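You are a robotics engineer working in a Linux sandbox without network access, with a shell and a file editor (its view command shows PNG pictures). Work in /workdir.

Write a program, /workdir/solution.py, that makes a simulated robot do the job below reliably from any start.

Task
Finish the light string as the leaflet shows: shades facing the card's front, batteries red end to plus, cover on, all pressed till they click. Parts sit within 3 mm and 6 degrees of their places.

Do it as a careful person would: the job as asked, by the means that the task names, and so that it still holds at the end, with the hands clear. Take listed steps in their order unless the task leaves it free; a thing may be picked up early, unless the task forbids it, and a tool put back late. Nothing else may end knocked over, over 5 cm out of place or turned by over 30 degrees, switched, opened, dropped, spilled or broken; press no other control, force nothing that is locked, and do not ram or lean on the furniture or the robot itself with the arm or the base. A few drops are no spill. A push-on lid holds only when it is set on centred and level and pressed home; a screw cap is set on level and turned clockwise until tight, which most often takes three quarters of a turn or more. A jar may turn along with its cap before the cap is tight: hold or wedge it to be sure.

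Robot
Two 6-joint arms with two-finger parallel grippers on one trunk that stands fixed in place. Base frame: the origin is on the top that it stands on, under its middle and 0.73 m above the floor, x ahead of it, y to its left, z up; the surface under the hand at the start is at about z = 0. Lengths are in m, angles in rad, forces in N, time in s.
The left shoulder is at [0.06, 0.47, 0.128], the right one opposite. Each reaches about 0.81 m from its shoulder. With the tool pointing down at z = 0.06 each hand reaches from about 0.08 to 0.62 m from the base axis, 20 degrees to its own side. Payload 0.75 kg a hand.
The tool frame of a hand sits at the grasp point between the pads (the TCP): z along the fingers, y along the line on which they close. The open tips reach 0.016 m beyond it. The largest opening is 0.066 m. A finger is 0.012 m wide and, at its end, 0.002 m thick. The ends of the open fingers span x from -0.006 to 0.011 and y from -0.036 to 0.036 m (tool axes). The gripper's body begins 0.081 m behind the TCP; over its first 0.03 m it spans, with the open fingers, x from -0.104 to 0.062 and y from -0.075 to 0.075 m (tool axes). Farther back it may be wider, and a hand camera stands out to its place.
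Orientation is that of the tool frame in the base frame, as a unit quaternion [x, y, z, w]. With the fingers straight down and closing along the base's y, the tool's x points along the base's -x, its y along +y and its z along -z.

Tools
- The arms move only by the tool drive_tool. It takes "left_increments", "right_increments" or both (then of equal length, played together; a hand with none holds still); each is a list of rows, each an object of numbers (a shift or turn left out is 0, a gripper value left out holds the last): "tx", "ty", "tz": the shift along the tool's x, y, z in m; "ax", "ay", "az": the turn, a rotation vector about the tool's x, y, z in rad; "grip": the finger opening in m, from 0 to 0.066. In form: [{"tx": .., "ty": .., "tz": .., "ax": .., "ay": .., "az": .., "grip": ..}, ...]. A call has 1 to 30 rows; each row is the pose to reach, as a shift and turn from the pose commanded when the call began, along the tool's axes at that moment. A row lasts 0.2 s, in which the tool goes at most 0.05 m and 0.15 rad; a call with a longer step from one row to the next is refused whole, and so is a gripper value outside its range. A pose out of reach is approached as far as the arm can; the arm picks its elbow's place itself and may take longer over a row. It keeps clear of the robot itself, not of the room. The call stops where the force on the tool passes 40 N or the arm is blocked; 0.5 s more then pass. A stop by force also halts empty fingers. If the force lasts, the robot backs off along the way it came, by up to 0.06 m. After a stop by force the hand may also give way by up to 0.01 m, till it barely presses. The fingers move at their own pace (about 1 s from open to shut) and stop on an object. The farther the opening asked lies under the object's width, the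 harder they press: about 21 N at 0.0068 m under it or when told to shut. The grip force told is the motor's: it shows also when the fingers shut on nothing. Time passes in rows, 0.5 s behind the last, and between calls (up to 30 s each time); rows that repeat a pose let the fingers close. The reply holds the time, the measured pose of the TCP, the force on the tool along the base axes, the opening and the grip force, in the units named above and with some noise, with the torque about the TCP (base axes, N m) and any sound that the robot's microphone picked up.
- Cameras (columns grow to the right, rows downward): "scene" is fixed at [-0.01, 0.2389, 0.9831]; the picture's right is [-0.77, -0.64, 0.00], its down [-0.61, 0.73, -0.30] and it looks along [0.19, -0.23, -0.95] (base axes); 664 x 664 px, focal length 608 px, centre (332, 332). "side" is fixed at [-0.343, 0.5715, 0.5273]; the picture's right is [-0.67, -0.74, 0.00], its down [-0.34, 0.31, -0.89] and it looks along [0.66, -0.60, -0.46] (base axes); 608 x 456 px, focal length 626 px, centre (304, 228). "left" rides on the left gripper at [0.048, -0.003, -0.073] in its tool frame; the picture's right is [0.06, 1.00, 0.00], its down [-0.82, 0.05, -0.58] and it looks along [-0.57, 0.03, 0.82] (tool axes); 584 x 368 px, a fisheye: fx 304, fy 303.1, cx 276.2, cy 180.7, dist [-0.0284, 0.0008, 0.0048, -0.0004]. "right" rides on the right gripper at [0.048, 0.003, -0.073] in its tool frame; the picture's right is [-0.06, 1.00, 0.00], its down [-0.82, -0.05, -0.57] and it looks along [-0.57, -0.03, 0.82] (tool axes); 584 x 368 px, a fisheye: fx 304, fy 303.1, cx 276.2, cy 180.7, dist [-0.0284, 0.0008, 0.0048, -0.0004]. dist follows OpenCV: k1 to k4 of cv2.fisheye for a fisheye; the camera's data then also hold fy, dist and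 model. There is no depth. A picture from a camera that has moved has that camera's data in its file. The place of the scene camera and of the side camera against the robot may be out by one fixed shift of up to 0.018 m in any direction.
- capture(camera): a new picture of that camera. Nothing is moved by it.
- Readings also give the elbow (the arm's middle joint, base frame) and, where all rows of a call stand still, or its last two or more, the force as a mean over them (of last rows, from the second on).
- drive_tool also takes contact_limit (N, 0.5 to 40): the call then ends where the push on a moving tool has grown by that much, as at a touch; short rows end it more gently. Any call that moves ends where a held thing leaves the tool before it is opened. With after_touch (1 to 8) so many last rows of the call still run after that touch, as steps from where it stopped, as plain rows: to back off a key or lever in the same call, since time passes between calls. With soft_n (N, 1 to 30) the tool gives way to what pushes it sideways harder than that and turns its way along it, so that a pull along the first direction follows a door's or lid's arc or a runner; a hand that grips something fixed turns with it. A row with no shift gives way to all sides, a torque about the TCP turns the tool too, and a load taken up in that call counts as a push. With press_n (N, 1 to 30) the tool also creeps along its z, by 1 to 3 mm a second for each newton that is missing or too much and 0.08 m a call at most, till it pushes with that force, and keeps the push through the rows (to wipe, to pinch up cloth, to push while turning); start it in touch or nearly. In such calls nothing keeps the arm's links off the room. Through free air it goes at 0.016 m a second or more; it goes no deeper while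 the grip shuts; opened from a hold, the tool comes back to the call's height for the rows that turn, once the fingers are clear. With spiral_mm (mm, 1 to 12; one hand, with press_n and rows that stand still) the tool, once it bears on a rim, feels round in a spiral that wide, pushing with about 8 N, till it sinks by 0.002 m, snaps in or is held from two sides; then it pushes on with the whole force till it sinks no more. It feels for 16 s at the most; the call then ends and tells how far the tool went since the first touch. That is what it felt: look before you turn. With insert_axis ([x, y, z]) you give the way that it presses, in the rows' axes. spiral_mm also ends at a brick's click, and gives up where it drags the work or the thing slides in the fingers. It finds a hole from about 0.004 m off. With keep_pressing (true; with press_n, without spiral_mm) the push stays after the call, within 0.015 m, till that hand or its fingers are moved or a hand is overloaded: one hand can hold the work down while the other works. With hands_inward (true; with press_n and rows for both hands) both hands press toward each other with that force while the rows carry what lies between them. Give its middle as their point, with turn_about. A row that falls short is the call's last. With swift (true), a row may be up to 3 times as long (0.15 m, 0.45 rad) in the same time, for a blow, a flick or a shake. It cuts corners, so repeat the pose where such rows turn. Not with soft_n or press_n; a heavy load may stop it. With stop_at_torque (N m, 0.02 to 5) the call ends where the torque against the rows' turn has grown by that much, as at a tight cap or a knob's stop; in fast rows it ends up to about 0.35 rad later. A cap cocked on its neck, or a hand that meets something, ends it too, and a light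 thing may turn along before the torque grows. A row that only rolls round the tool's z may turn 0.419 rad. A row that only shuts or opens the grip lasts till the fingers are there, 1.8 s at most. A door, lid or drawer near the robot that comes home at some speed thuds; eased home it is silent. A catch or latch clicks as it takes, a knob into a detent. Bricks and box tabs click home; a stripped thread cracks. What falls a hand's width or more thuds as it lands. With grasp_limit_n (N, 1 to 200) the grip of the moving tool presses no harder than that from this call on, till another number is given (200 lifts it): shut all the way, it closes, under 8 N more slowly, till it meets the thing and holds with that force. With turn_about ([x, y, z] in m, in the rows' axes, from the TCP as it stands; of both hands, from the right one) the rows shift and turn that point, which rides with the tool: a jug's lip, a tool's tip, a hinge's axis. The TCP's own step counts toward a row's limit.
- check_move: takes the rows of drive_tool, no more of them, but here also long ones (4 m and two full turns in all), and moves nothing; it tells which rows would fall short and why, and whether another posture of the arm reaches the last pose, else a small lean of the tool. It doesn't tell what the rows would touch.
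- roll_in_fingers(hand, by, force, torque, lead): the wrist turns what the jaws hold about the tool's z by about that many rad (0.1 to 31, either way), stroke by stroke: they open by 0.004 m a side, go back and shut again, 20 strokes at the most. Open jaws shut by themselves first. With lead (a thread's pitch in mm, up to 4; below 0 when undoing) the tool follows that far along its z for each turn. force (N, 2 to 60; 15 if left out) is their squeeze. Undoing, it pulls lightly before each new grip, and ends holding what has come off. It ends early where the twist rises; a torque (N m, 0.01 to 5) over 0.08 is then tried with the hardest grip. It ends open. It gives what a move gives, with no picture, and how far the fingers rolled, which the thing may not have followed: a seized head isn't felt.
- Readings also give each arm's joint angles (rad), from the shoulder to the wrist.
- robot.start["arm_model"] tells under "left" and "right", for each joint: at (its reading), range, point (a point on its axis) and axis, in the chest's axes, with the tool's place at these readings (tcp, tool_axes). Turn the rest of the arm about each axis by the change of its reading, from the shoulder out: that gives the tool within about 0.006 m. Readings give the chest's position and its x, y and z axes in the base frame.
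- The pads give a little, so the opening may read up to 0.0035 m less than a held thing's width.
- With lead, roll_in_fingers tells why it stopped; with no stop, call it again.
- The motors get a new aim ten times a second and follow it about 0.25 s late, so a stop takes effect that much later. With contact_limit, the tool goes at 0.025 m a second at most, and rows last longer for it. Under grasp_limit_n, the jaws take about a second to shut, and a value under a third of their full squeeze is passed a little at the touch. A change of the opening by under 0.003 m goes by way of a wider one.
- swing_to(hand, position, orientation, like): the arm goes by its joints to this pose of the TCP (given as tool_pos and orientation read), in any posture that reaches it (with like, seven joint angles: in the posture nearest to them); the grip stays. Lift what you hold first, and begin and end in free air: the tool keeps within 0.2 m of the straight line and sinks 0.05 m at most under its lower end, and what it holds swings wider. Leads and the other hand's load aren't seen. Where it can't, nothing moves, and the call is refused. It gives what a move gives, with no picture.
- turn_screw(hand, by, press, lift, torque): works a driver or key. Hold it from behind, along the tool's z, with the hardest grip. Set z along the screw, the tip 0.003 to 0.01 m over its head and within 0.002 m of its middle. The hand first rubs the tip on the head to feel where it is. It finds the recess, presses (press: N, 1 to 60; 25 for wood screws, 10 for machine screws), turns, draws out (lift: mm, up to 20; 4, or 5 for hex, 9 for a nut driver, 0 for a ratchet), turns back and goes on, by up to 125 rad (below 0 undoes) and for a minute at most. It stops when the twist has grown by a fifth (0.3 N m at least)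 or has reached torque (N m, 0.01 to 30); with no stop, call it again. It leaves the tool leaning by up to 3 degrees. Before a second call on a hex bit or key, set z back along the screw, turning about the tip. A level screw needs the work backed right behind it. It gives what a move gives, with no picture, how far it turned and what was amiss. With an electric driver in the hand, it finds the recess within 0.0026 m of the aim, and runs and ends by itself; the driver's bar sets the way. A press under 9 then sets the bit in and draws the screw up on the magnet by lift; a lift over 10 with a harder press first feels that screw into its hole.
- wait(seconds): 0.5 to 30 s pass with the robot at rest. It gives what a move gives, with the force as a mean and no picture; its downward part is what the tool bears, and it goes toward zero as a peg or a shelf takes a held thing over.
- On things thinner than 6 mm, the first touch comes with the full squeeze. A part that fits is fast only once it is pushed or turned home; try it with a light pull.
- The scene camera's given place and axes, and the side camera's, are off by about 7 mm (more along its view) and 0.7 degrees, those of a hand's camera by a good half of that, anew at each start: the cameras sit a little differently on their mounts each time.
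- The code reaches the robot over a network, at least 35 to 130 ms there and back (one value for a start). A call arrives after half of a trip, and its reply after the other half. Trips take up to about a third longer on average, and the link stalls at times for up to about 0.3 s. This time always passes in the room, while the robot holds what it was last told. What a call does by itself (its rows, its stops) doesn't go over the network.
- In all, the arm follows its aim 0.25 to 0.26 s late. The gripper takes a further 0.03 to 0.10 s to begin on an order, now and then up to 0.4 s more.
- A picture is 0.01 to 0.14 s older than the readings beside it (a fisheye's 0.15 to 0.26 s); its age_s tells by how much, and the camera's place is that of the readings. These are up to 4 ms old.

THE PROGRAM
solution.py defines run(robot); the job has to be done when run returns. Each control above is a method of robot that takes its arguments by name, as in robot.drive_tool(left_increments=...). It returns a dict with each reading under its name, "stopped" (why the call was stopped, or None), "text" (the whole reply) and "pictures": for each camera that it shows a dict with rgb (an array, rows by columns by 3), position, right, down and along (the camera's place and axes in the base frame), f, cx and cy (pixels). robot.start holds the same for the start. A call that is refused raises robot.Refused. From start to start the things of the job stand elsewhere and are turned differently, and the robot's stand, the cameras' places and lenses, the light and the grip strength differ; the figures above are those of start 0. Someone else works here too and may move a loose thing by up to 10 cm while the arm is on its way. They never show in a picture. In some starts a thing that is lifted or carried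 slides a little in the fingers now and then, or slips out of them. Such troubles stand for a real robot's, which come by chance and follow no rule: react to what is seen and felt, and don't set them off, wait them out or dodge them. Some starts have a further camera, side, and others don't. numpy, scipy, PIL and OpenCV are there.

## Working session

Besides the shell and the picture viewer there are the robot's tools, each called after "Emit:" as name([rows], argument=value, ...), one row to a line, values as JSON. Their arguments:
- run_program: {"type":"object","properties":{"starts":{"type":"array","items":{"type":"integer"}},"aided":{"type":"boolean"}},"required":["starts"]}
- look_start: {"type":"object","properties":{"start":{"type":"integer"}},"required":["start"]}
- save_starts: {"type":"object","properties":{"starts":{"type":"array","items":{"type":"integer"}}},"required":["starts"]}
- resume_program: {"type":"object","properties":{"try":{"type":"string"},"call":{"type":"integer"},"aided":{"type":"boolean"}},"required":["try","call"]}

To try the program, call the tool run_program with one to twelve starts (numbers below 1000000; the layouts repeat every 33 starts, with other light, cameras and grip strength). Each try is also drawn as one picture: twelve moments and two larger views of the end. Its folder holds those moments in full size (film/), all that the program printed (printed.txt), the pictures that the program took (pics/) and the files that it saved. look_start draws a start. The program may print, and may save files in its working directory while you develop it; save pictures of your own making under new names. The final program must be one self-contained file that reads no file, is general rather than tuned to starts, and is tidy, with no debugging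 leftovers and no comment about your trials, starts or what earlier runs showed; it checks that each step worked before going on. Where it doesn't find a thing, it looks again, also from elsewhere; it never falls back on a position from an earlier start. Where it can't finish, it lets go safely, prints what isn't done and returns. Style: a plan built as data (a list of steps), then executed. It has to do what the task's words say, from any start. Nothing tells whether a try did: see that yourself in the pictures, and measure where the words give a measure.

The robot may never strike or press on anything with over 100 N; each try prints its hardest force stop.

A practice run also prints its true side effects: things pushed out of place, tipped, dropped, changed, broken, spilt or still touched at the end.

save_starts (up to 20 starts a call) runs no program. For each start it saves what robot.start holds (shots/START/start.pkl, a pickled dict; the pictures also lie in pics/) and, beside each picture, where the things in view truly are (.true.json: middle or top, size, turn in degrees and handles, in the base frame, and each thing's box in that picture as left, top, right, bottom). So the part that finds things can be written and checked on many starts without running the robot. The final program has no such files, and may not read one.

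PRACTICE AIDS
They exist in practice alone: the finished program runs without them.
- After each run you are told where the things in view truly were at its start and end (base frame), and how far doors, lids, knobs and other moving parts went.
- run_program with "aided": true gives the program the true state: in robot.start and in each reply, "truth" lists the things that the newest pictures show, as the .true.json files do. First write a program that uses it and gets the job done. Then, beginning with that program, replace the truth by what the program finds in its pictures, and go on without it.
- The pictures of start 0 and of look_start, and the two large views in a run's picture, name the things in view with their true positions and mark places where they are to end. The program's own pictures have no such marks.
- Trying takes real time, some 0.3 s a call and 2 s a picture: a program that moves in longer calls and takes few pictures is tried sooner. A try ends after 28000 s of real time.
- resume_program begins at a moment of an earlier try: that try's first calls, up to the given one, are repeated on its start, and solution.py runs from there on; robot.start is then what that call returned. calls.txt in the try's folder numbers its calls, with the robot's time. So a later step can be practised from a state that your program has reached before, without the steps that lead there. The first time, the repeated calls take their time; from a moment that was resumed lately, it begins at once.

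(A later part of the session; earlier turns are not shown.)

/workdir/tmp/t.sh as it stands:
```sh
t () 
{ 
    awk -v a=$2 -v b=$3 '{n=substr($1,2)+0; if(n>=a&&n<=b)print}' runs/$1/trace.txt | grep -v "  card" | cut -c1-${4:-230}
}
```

```bash
cd /workdir; . tmp/t.sh; t 029_start2042 405 560 200 | head -50
```

```text
[407]    load battery n 1 share 1.03 moved [-0.  -0.1 -1.1  0.   0.  -0. ] at [ 5.3 -0.2 17.9]
[426]   lower False left 3.6 miss [-0.2 -1.9 -3.6] z [48.8 45.8 44.1 43.4 41.8 40.  38.4 37.2 36.5] Fz [ 0.   1.1  0.6  0.8 -0.4  1.6  1.3  0.7  4.8  2.2  5.7  6.8]
[428]   grip 0.022 -> 0.0218 tool [ 296.4 -152.7   36.2] Fz -0.9
[429]   let go [ 296.2 -147.2   18.2] yaw 0.4
[429] PRESS right battery [ 296.2 -147.2   18.2] yaw 0.4 [ 296.  -148.5   14.5] yaw 0.0 
[443]     ['heard: snap']
[443]   lower True left -0.4 miss [-0.5 -1.   0.4] z [58.2 55.6 52.5 51.5 50.2 49.9 49.2 47.6 45.4] Fz [1.7 1.4 1.3 1.  3.3 6.5 8.  6.8 7.7]
[448]    fit inspect battery share 0.88 moved [15.8  0.1  6.9 -0.  -1.4 -2.6] at [ 296.  -149.8   11.9]
[448] INSPECT [ 0.   0.   6.9 -0.  -1.4 -2.6]
[448] ## done: fit the rear battery
[448] STUDY right battery [ 337. -300.    4.] yaw 0.0
[451]    locate True battery share 0.95 moved [32.  -1.5  5.2  0.8] at [ 335.5 -294.8    4.8] yaw 1.8
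[452] PICK battery [ 335.5 -294.8    4.8] yaw 1.8 right [ 335.5 -294.8    4.8] yaw 1.8 [0. 0. 0. 0.]
[455]    locate True battery share 0.99 moved [ 1.6 -0.3 -1.  -1.2] at [ 335.2 -295.8    3.6] yaw 1.9
[464]   lower False left 1.0 miss [-0.1  0.5 -1. ] z [26.7 24.4 23.3 21.3] Fz [0.6 2.  0.9 9.1]
[466]   grip 0 -> 0.022 tool [ 334.4 -299.6   21.8] Fz 0.1
[467]   grip 0.028 -> 0.0279 tool [ 334.7 -299.9   21.9] Fz -1.2
[468] STUDY right battery [ 335.2 -295.8    3.6] yaw 1.9
[471]    locate True battery share 0.97 moved [0.4 0.2 1.3 1.3] at [ 335.4 -294.6    4.9] yaw 1.9
[472] PICK battery [ 335.4 -294.6    4.9] yaw 1.9 right [ 335.4 -294.6    4.9] yaw 1.9 [0. 0. 0. 0.]
[475]    locate True battery share 0.99 moved [ 0.3  0.5 -2.2 -1.5] at [ 336.  -296.7    3.4] yaw 2.0
[484]   lower False left 1.3 miss [-0.2  0.  -1.3] z [24.6 22.3 21.4] Fz [ 2.2  2.8 10.1]
[486]   grip 0 -> 0.0218 tool [ 334.6 -300.    21.7] Fz 1.9
[487]   grip 0.028 -> 0.0282 tool [ 335.4 -299.2   21.9] Fz 0.0
[488] STUDY right battery [ 336.  -296.7    3.4] yaw 2.0
[491]    locate True battery share 0.95 moved [-5.5 -0.5  2.4  1.5] at [ 335.4 -294.3    4.9] yaw 1.6
[492] PICK battery [ 335.4 -294.3    4.9] yaw 1.6 right [ 335.4 -294.3    4.9] yaw 1.6 [0. 0. 0. 0.]
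[495]    locate True battery share 0.99 moved [ 4.8 -0.1 -1.7 -1.4] at [ 335.3 -296.     3.6] yaw 1.9
[506]   lower False left 1.2 miss [-0.7 -0.1 -1.2] z [26.2 24.1 21.8 21.5 21.5] Fz [ 2.4  1.7  2.4  5.9 12.9]
[508]   grip 0 -> 0.0217 tool [ 334.3 -299.6   21.6] Fz -0.5
[509]   grip 0.028 -> 0.0281 tool [ 334.6 -299.2   21.8] Fz -0.5
[510] STUDY right battery [ 335.3 -296.     3.6] yaw 1.9
[513]    locate True battery share 0.97 moved [1.8 0.1 1.3 0.9] at [ 335.4 -294.8    4.5] yaw 2.0
[514] PICK battery [ 335.4 -294.8    4.5] yaw 2.0 right [ 335.4 -294.8    4.5] yaw 2.0 [0. 0. 0. 0.]
[517]    locate True battery share 0.99 moved [-1.1 -0.3 -1.4 -1. ] at [ 335.2 -296.2    3.5] yaw 2.0
[525]   lower False left 1.5 miss [-0.   0.  -1.5] z [24.8 23.3 21.7] Fz [1.5 1.6 7. ]
[527]   grip 0 -> 0.0219 tool [ 334.5 -299.2   21.8] Fz 2.3
[528]   grip 0.028 -> 0.0279 tool [ 335.4 -298.5   21.7] Fz 0.1
[529] STUDY right battery [ 335.2 -296.2    3.5] yaw 2.0
[532]    locate True battery share 0.94 moved [0.6 0.3 1.3 1.1] at [ 335.5 -294.8    4.6] yaw 2.0
[533] PICK battery [ 335.5 -294.8    4.6] yaw 2.0 right [ 335.5 -294.8    4.6] yaw 2.0 [0. 0. 0. 0.]
[536]    locate True battery share 0.99 moved [-0.2 -0.3 -1.1 -1.2] at [ 335.1 -295.9    3.4] yaw 2.0
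[546]   lower False left 1.5 miss [-0.1 -0.2 -1.5] z [25.  22.8 21.6] Fz [1.8 1.5 6.2]
[548]   grip 0 -> 0.0219 tool [ 334.2 -298.7   21.6] Fz 1.4
[549]   grip 0.028 -> 0.0278 tool [ 335.9 -297.9   21.7] Fz 0.2
[550] STUDY right battery [ 335.1 -295.9    3.4] yaw 2.0
[553]    locate True battery share 0.94 moved [-3.1  0.2  1.3  1.4] at [ 335.4 -294.6    4.8] yaw 1.8
[554] PICK battery [ 335.4 -294.6    4.8] yaw 1.8 right [ 335.4 -294.6    4.8] yaw 1.8 [0. 0. 0. 0.]
[557]    locate True battery share 1.00 moved [ 1.7  0.1 -1.3 -0.9] at [ 335.4 -295.9    3.9] yaw 1.9
```

```bash
cd /workdir && ls && wc -l src/*.py && cat tmp/t.sh && cat build.sh
```

```text
build.sh
card0.py
core.py
exp
explore_lib.py
keep
pics
runs
shots
solution.py
src
start0
tmp
vis0.py
  104 src/a_geom.py
  175 src/b_view.py
   65 src/c_card.py
  305 src/d_arm.py
   83 src/dev.py
  292 src/e_parts.py
  212 src/f_room.py
  623 src/g_job.py
   53 src/h_plan.py
 1912 total
t () 
{ 
    awk -v a=$2 -v b=$3 '{n=substr($1,2)+0; if(n>=a&&n<=b)print}' runs/$1/trace.txt | grep -v "  card" | cut -c1-${4:-230}
}
#!/bin/bash
cd /workdir; cat src/[a-z]_*.py > core.py
if [ -n "$1" ]; then cat core.py src/dev.py $1 > solution.py; else cp core.py solution.py; fi
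python3 -c "import ast;ast.parse(open('/workdir/solution.py').read())"
```

```bash
cd /workdir && cat src/d_arm.py
```

```text
# ---------------------------------------------------------------- the arms

JOINTS = [0, 1, 3, 4, 5, 6]
PLAY = np.array([4.0, 1.3, 7.5, 2.4, 1.3, 3.8]) * 1e-3  # rad by which a joint's friction holds it behind its aim
PLAY_PER_REACH = np.array([0, 0.023, 0, 0, 0, 0])  # and more of that for each metre from the shoulder
ERROR_SIZES = np.array([0.008, 0.008, 0.008, 0.025, 0.025, 0.04]  # the joints' zeros
                       + [0.006] * 2  # sag of shoulder and elbow
                       + [0.006, 0.006, 0.02] + [0.02, 0.02, 0.006]  # turn and shift of the arm's foot
                       + [0.008] * 2 + [0.0015] * 2)  # tilt and shift of the fingers on the wrist
OPEN = 0.066
TOUCH, BUMP = 4.5, 15.0  # N upward on the tool: at a touch, and where it has run into something
PAD_X, TIP_Z = 0.0032, 0.0168  # the middle of the fingertips in the tool frame
FINGER_TIP = np.array([[0.0081, 0.0, TIP_Z], [-0.0016, 0.0, TIP_Z], [0.0081, 0.0021, TIP_Z]])
FINGER_EDGES = (  # start, direction, outward side, stretch and count for the outline's straight edges
    (FINGER_TIP[0], [-1, 0, 0], [0, 0, 1], (0.0012, 0.0085), 6),
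    (FINGER_TIP[1], [-0.168, 0, -1], [-1, 0, 0], (0.002, 0.045), 14),
    (FINGER_TIP[2], [0.238, 0.305, -1], [0, 1, 0.3], (0.002, 0.020), 14))


def finger_edges(width):
    points, tangents, outward = [], [], []
    for mirror in ([1, -1, 1], [1, 1, 1]):
        for start, way, out, stretch, count in FINGER_EDGES:
            points.append((start + [0, width / 2, 0] + np.linspace(*stretch, count)[:, None] * way) * mirror)
            tangents.append(np.tile(np.multiply(way, mirror), (count, 1)))
            outward.append(np.tile(np.multiply(out, mirror), (count, 1)))
    return np.vstack(points), np.vstack(tangents), np.vstack(outward)


class Arm:
    """One arm: its kinematics, its aim, and the estimate of where it truly is for what it reads."""

    def __init__(self, robot, name):
        self.robot, self.name = robot, name
        self.model = robot.start["arm_model"][name]
        self.chest = np.array(robot.start["chest position"])
        self.shoulder = self.chest + self.model["point"][1]
        self.sense = self.model["axis"][0][2]
        self.limits = np.array(self.model["range"])[JOINTS]
        self.clicks = 0  # the catches heard to take, less those heard to let go
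        self.leeway = 0.004  # how far inside its reach the hand works
        self.note(robot.start)
        self.aim, self.bias = self.q.copy(), np.zeros(6)
        self.camera = Camera(robot, name)
        self.lens = self.nominal = self.read.inv() @ self.camera.first.given
        self.errors, self.sightings = np.zeros(len(ERROR_SIZES)), []
        self.load = None  # the part in the fingers, with its pose in the tool frame

    # kinematics of the readings

    def chain(self, q):
        """The tool's pose for these joint readings, and the joints' axes and places."""
        moved, axes, places = Pose(np.eye(3), self.chest), [], []
        for j, angle in zip(JOINTS, q):
            axis, point = unit(np.array(self.model["axis"][j])), np.array(self.model["point"][j])
            axes.append(moved.R @ axis)
            places.append(moved @ point)
            R = turn(axis * (angle - self.model["at"][j]))
            moved = moved @ Pose(R, point - R @ point)
        u, _, vt = np.linalg.svd(np.array(self.model["tool_axes"]).T)
        return moved @ Pose(u @ vt, np.array(self.model["tcp"])), np.array(axes), np.array(places)

    def jacobian(self, q):
        pose, axes, places = self.chain(q)
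        return pose, np.vstack([axes.T, np.cross(axes, pose.p - places).T])

    def solve(self, pose, q=None):
        """Joint readings for a read pose with the elbow up, or None if it is out of reach."""
        if q is None:
            bearing = heading(pose.p - self.shoulder)
            q = np.array([self.sense * bearing, 0.0, 1.6, 0.0, 1.5, self.sense * wrap(bearing - pose.yaw)])
        for _ in range(30):
            now, J = self.jacobian(q)
            miss = pose.minus(now)
            if abs(miss).max() < 1e-6:
                return q
            step = np.linalg.solve(J.T @ J + 1e-6 * np.eye(6), J.T @ miss)
            q = q + step / max(1, abs(step).max() / 0.4)
        return None

    def note(self, reply):
        self.read = Pose(Rotation.from_quat(reply[self.name + "_orientation"]).as_matrix(),
                         np.array(reply[self.name + "_tool_pos"]))
        rough = np.array(reply[self.name + "_joint angles"])[JOINTS]
        exact = self.solve(self.read, rough)
        self.q = rough if exact is None else exact
        self.width = reply[self.name + "_gripper_width"]
        self.force = np.array(reply[self.name + "_force"])
        heard = " ".join(line for line in reply["text"].splitlines() if line.startswith("heard"))
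        self.clicks += heard.count("snap") + heard.count("click") - heard.count("pop")

    # from readings to the truth

    def error_terms(self, q):
        """The true tool's turn and shift for each unit of the errors listed in ERROR_SIZES."""
        pose, J = self.jacobian(q)
        sag = J[:, 1:3] * J[5, 1:3] / 0.3
        base = np.eye(6)
        base[3:, :3] = np.cross(np.eye(3), pose.p - self.shoulder).T
        return np.hstack([J, sag, base, np.kron(np.eye(2), pose.R[:, :2])])

    def true(self, read=None, q=None):
        read, q = (self.read, self.q) if read is None else (read, q)
        return read.nudged(self.error_terms(q) @ self.errors)

    @property
    def foot(self):
        """Where the arm stands on the table."""
        return (self.shoulder + self.errors[11:14]) * [1, 1, 0]

    def strained(self, q):
        """Whether the wrist is close over the arm's own foot, or the arm is swung far back or nearly stretched."""
        wrist = self.true(self.chain(q)[0], q) @ [0, 0, -0.12]
        return np.linalg.norm((wrist - self.foot)[:2]) < 0.125 or abs(q[0]) > 2.0 or q[2] < 0.55

    def joints_for(self, pose):
        """The joint readings at which the tool truly is at this pose, or None."""
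        q = self.solve(pose)
        for _ in range(2):
            if q is not None:
                off = self.error_terms(q) @ self.errors
                q = self.solve(Pose(turn(-off[:3]) @ pose.R, pose.p - off[3:]), q)
        inside = q is not None and (q > self.limits[:, 0] + 0.03).all() and (q < self.limits[:, 1] - 0.03).all()
        return q if inside else None

    def learn(self, read, q, seen, info):
        """Takes in that the tool was seen at one pose while it read another; nearby sightings count most."""
        self.sightings.append((q, self.error_terms(q), seen.minus(read), np.linalg.inv(info + np.eye(6))))
        normal, right = np.diag(1 / ERROR_SIZES ** 2), np.zeros(len(ERROR_SIZES))
        for age, (then, terms, off, spread) in enumerate(reversed(self.sightings)):
            scatter = np.array([0.003] * 3 + [0.0007] * 3) * (0.3 + min(2 * np.linalg.norm(then - q), 1) + 0.1 * age)
            weight = np.linalg.inv(spread + np.diag(scatter ** 2))
            normal += terms.T @ weight @ terms
            right += terms.T @ weight @ off
        self.errors = np.linalg.solve(normal, right)

    def find_fingers(self, view):
        """Finds the camera's true place on the hand from the outline of the open fingers."""
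        view.clear[:] = 1
        points, tangents, outward = finger_edges(self.width)
        _, n = view.normals(points, tangents, outward, self.nominal)
        shifts = np.stack(np.meshgrid(*[np.arange(-0.014, 0.0141, 0.001)] * 3), -1).reshape(-1, 3)
        u = view.pixels(points - shifts[:, None], self.nominal)
        shade = cv2.GaussianBlur(np.log(brightness(view.rgb) + 15), (0, 0), 1.2)
        contrast = (view.sample(u + 2.5 * n, shade) - view.sample(u - 2.5 * n, shade)).clip(-0.3, 0.7).mean(1)
        lens = self.nominal.shifted(shifts[contrast.argmax()])
        for reach in (5, 3, 2):
            u, n = view.normals(points, tangents, outward, lens)
            found, w = view.edges(u, n, reach, lambda c: -brightness(c), 15)
            lens, e, _ = refine(lens, lambda at: w * ((view.pixels(points, at) - found) * n).sum(1),
                                self.nominal, [0.003] * 3 + [0.01] * 3, reach / 4)
        if (w * (abs(e) < 0.7)).mean() < 0.75:
            return False
        self.lens = lens
        return True

    def finger_mask(self, view):
        """1 where the picture is clear of the fingers."""
        mask = np.ones(view.rgb.shape[:2], np.uint8)
        s = np.linspace(0, 1, 12)[:, None]
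        outline = np.array([FINGER_TIP[1] + [-0.0126, 0, -0.075], FINGER_TIP[1], FINGER_TIP[0], FINGER_TIP[2],
                            FINGER_TIP[2] + [0.0095, 0.0122, -0.04], [0.02, 0.06, -0.03], [-0.03, 0.06, -0.07]])
        outline = np.vstack([a + s * (b - a) for a, b in zip(outline, np.roll(outline, -1, 0))])
        for mirror in ([1, -1, 1], [1, 1, 1]):
            u = view.pixels((outline + [0, self.width / 2, 0]) * mirror, self.lens)
            cv2.fillPoly(mask, [u.round().astype(np.int32)], 0)
        return cv2.erode(mask, np.ones((3, 3), np.uint8)).astype(np.float32)

    def look(self):
        view = self.camera.look()
        view.clear = self.finger_mask(view)
        view.read = view.given @ self.nominal.inv()
        q = self.solve(view.read, self.q)
        view.q = self.q if q is None else q
        view.pose = self.true(view.read, view.q) @ self.lens
        return view

    # motion

    def rows(self, poses, grip=None):
        """Rows that lead through these read poses."""
        back, rows, turned = self.chain(self.aim)[0].inv(), [], np.zeros(3)
        for pose in poses:
            step = back @ pose
            short = rotvec(step.R)
            turned = min(short, short - 2 * np.pi * unit(short), key=lambda v: np.linalg.norm(v - turned))
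            rows.append(dict(zip(("tx", "ty", "tz", "ax", "ay", "az"), map(float, np.r_[step.p, turned]))))
            if grip is not None:
                rows[-1]["grip"] = float(grip)
        return rows

    def permits(self, path):
        """Whether the robot finds the way through these joint readings in reach, and clear of itself."""
        rows = self.rows([self.chain(q + self.bias)[0] for q in path])
        return "fall short" not in self.robot.check_move(**{self.name + "_increments": rows})["text"]

    def drive(self, aims, grip=None, touching=False):
        """Plays joint aims, one a row, and comes to rest; learns in free air how far the joints sag."""
        before = self.q
        rows = self.rows([self.chain(aim)[0] for aim in aims], grip)
        reply = self.robot.drive_tool(**{self.name + "_increments": rows + 2 * rows[-1:]})
        self.note(reply)
        moved = self.q - before
        if reply["stopped"] or "out of reach" in reply["text"]:
            self.aim, self.bias = self.q.copy(), np.zeros(6)
            self.leeway += 0 if reply["stopped"] else 0.002
            raise Trouble(f"the {self.name} hand was stopped: {reply['stopped'] or 'out of reach'}")
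        self.aim = np.array(aims[-1])
        if not touching and self.force[2] > BUMP:
            raise Trouble(f"the {self.name} hand has run into something")
        if not touching and self.force[2] < 1.5 * TOUCH:
            lag, play = self.aim - self.q, self.play(self.q)
            self.bias = np.where(abs(moved) > 0.004, lag - play * np.sign(moved),
                                 np.clip(self.bias, lag - 1.5 * play, lag + 1.5 * play))

    def play(self, q):
        return PLAY + PLAY_PER_REACH * np.linalg.norm((self.chain(q)[0].p - self.shoulder)[:2])

    def lead(self, q, start=None):
        """The aim that brings the joints to rest at q, past their friction."""
        way = q - (self.q if start is None else start)
        return q + self.bias + self.play(q) * np.clip(way / 0.001, -1, 1)

    def path(self, start, goal, pace=0.035):
        """Joint readings along a straight line of the tool, which turns the way its wrist allows; or None."""
        a, b = self.chain(start)[0], self.chain(goal)[0]
        swing = self.sense * ((goal[0] - goal[5]) - (start[0] - start[5]))
        tilt = rotvec(turn(-UP * swing) @ b.R @ a.R.T)
        count = int(np.ceil(max(np.linalg.norm(b.p - a.p) / pace, (abs(swing) + np.linalg.norm(tilt)) / 0.125, 1)))
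        path = [start]
        for s in np.arange(1, count + 1) / count:
            q = self.solve(Pose(turn(UP * swing * s) @ turn(tilt * s) @ a.R, a.p + s * (b.p - a.p)), path[-1])
            if q is None or (q < self.limits[:, 0]).any() or (q > self.limits[:, 1]).any():
                return None
            path.append(q)
        return path if abs(path[-1] - goal).max() < 0.1 else None

    def follow(self, path, grip=None, touching=False):
        for first in range(0, len(path) - 1, 24):
            part = path[first:first + 25]
            self.drive([self.lead(b, a) for a, b in zip(part, part[1:])], grip, touching)

    def go(self, pose, grip=None, pace=0.025, tolerance=None, touching=False):
        """Moves the true tool straight to a pose; with a tolerance (m), corrects until it rests that near."""
        goal = self.joints_for(pose)
        path = None if goal is None else self.path(self.q, goal, pace)
        if path is None:
            raise Trouble(f"the {self.name} hand does not reach {np.round(pose.p, 3)}")
        self.follow(path, grip, touching)
        if tolerance:
            self.settle(goal, tolerance)

    def tip_jacobian(self):
        J = self.jacobian(self.q)[1]
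        J[3:] += np.cross(J[:3].T, self.read.R[:, 2] * TIP_Z).T
        return J

    def settle(self, goal, tolerance, tries=6):
        """Corrects the fingertips' place, leaving stiff joints alone where the wrist can make up for them."""
        weights = np.array([0.04, 0.04, 0.06, 1, 1, 0.4]) / tolerance
        for _ in range(tries):
            A = self.tip_jacobian() * weights[:, None]
            miss = A @ (goal - self.q)
            if np.linalg.norm(miss) < 1:
                break
            for free in ([4], [3, 4], [3, 4, 5], [0, 3, 4, 5], [0, 1, 3, 4, 5], [0, 2, 3, 4, 5], range(6)):
                step = np.zeros(6)
                step[free] = np.linalg.lstsq(A[:, free], miss, rcond=None)[0]
                if np.linalg.norm(A @ step - miss) < 0.7:
                    break
            self.drive([np.where(step != 0, self.lead(self.q + step), self.aim)])

    def lower(self, goal, force, light=None, step=0.002, beyond=0.035, free=None):
        """Steps down toward a pose, held in line by the wrist, until a click is heard or the push reaches the force.

        Higher above the goal than light (m), a mere touch ends it. The push counts from the reading free, or else
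        from that after the first steps. Returns the height left.
        """
        top = self.true().p[2] - goal.p[2]
        origin, start, rest = self.joints_for(goal.shifted(UP * top)), self.q, self.aim
        trim, left, clicks = np.zeros(6), top, self.clicks
        for count, height in enumerate(np.arange(top - step, -beyond, -step)):
            way = self.joints_for(goal.shifted(UP * height)) - origin
            aim = np.where([0, 1, 1, 0, 1, 0], self.lead(start + way, start + way - 1e3 * way), rest + way)
            self.drive([aim + trim], touching=True)
            miss = goal @ [0, 0, TIP_Z] - self.true() @ [0, 0, TIP_Z]
            left = -miss[2]
            if count == 1 and free is None:
                free = self.force[2]
            push = 0 if free is None else self.force[2] - free
            if self.clicks > clicks or push > (TOUCH if light is not None and left > light else force):
                break
            if push < TOUCH and (light is None or left > light + 0.003) and np.linalg.norm(miss[:2]) > 0.0004:
                trim[3:5] += 0.7 * np.linalg.solve(self.tip_jacobian()[3:5, 3:5], miss[:2])
                trim = trim.clip(-0.015, 0.015)
        return left

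    def ease(self):
        """Stops pushing, without moving."""
        self.drive([self.q + self.bias], touching=True)

    def grip(self, width):
        self.drive([self.aim], width, touching=True)
```

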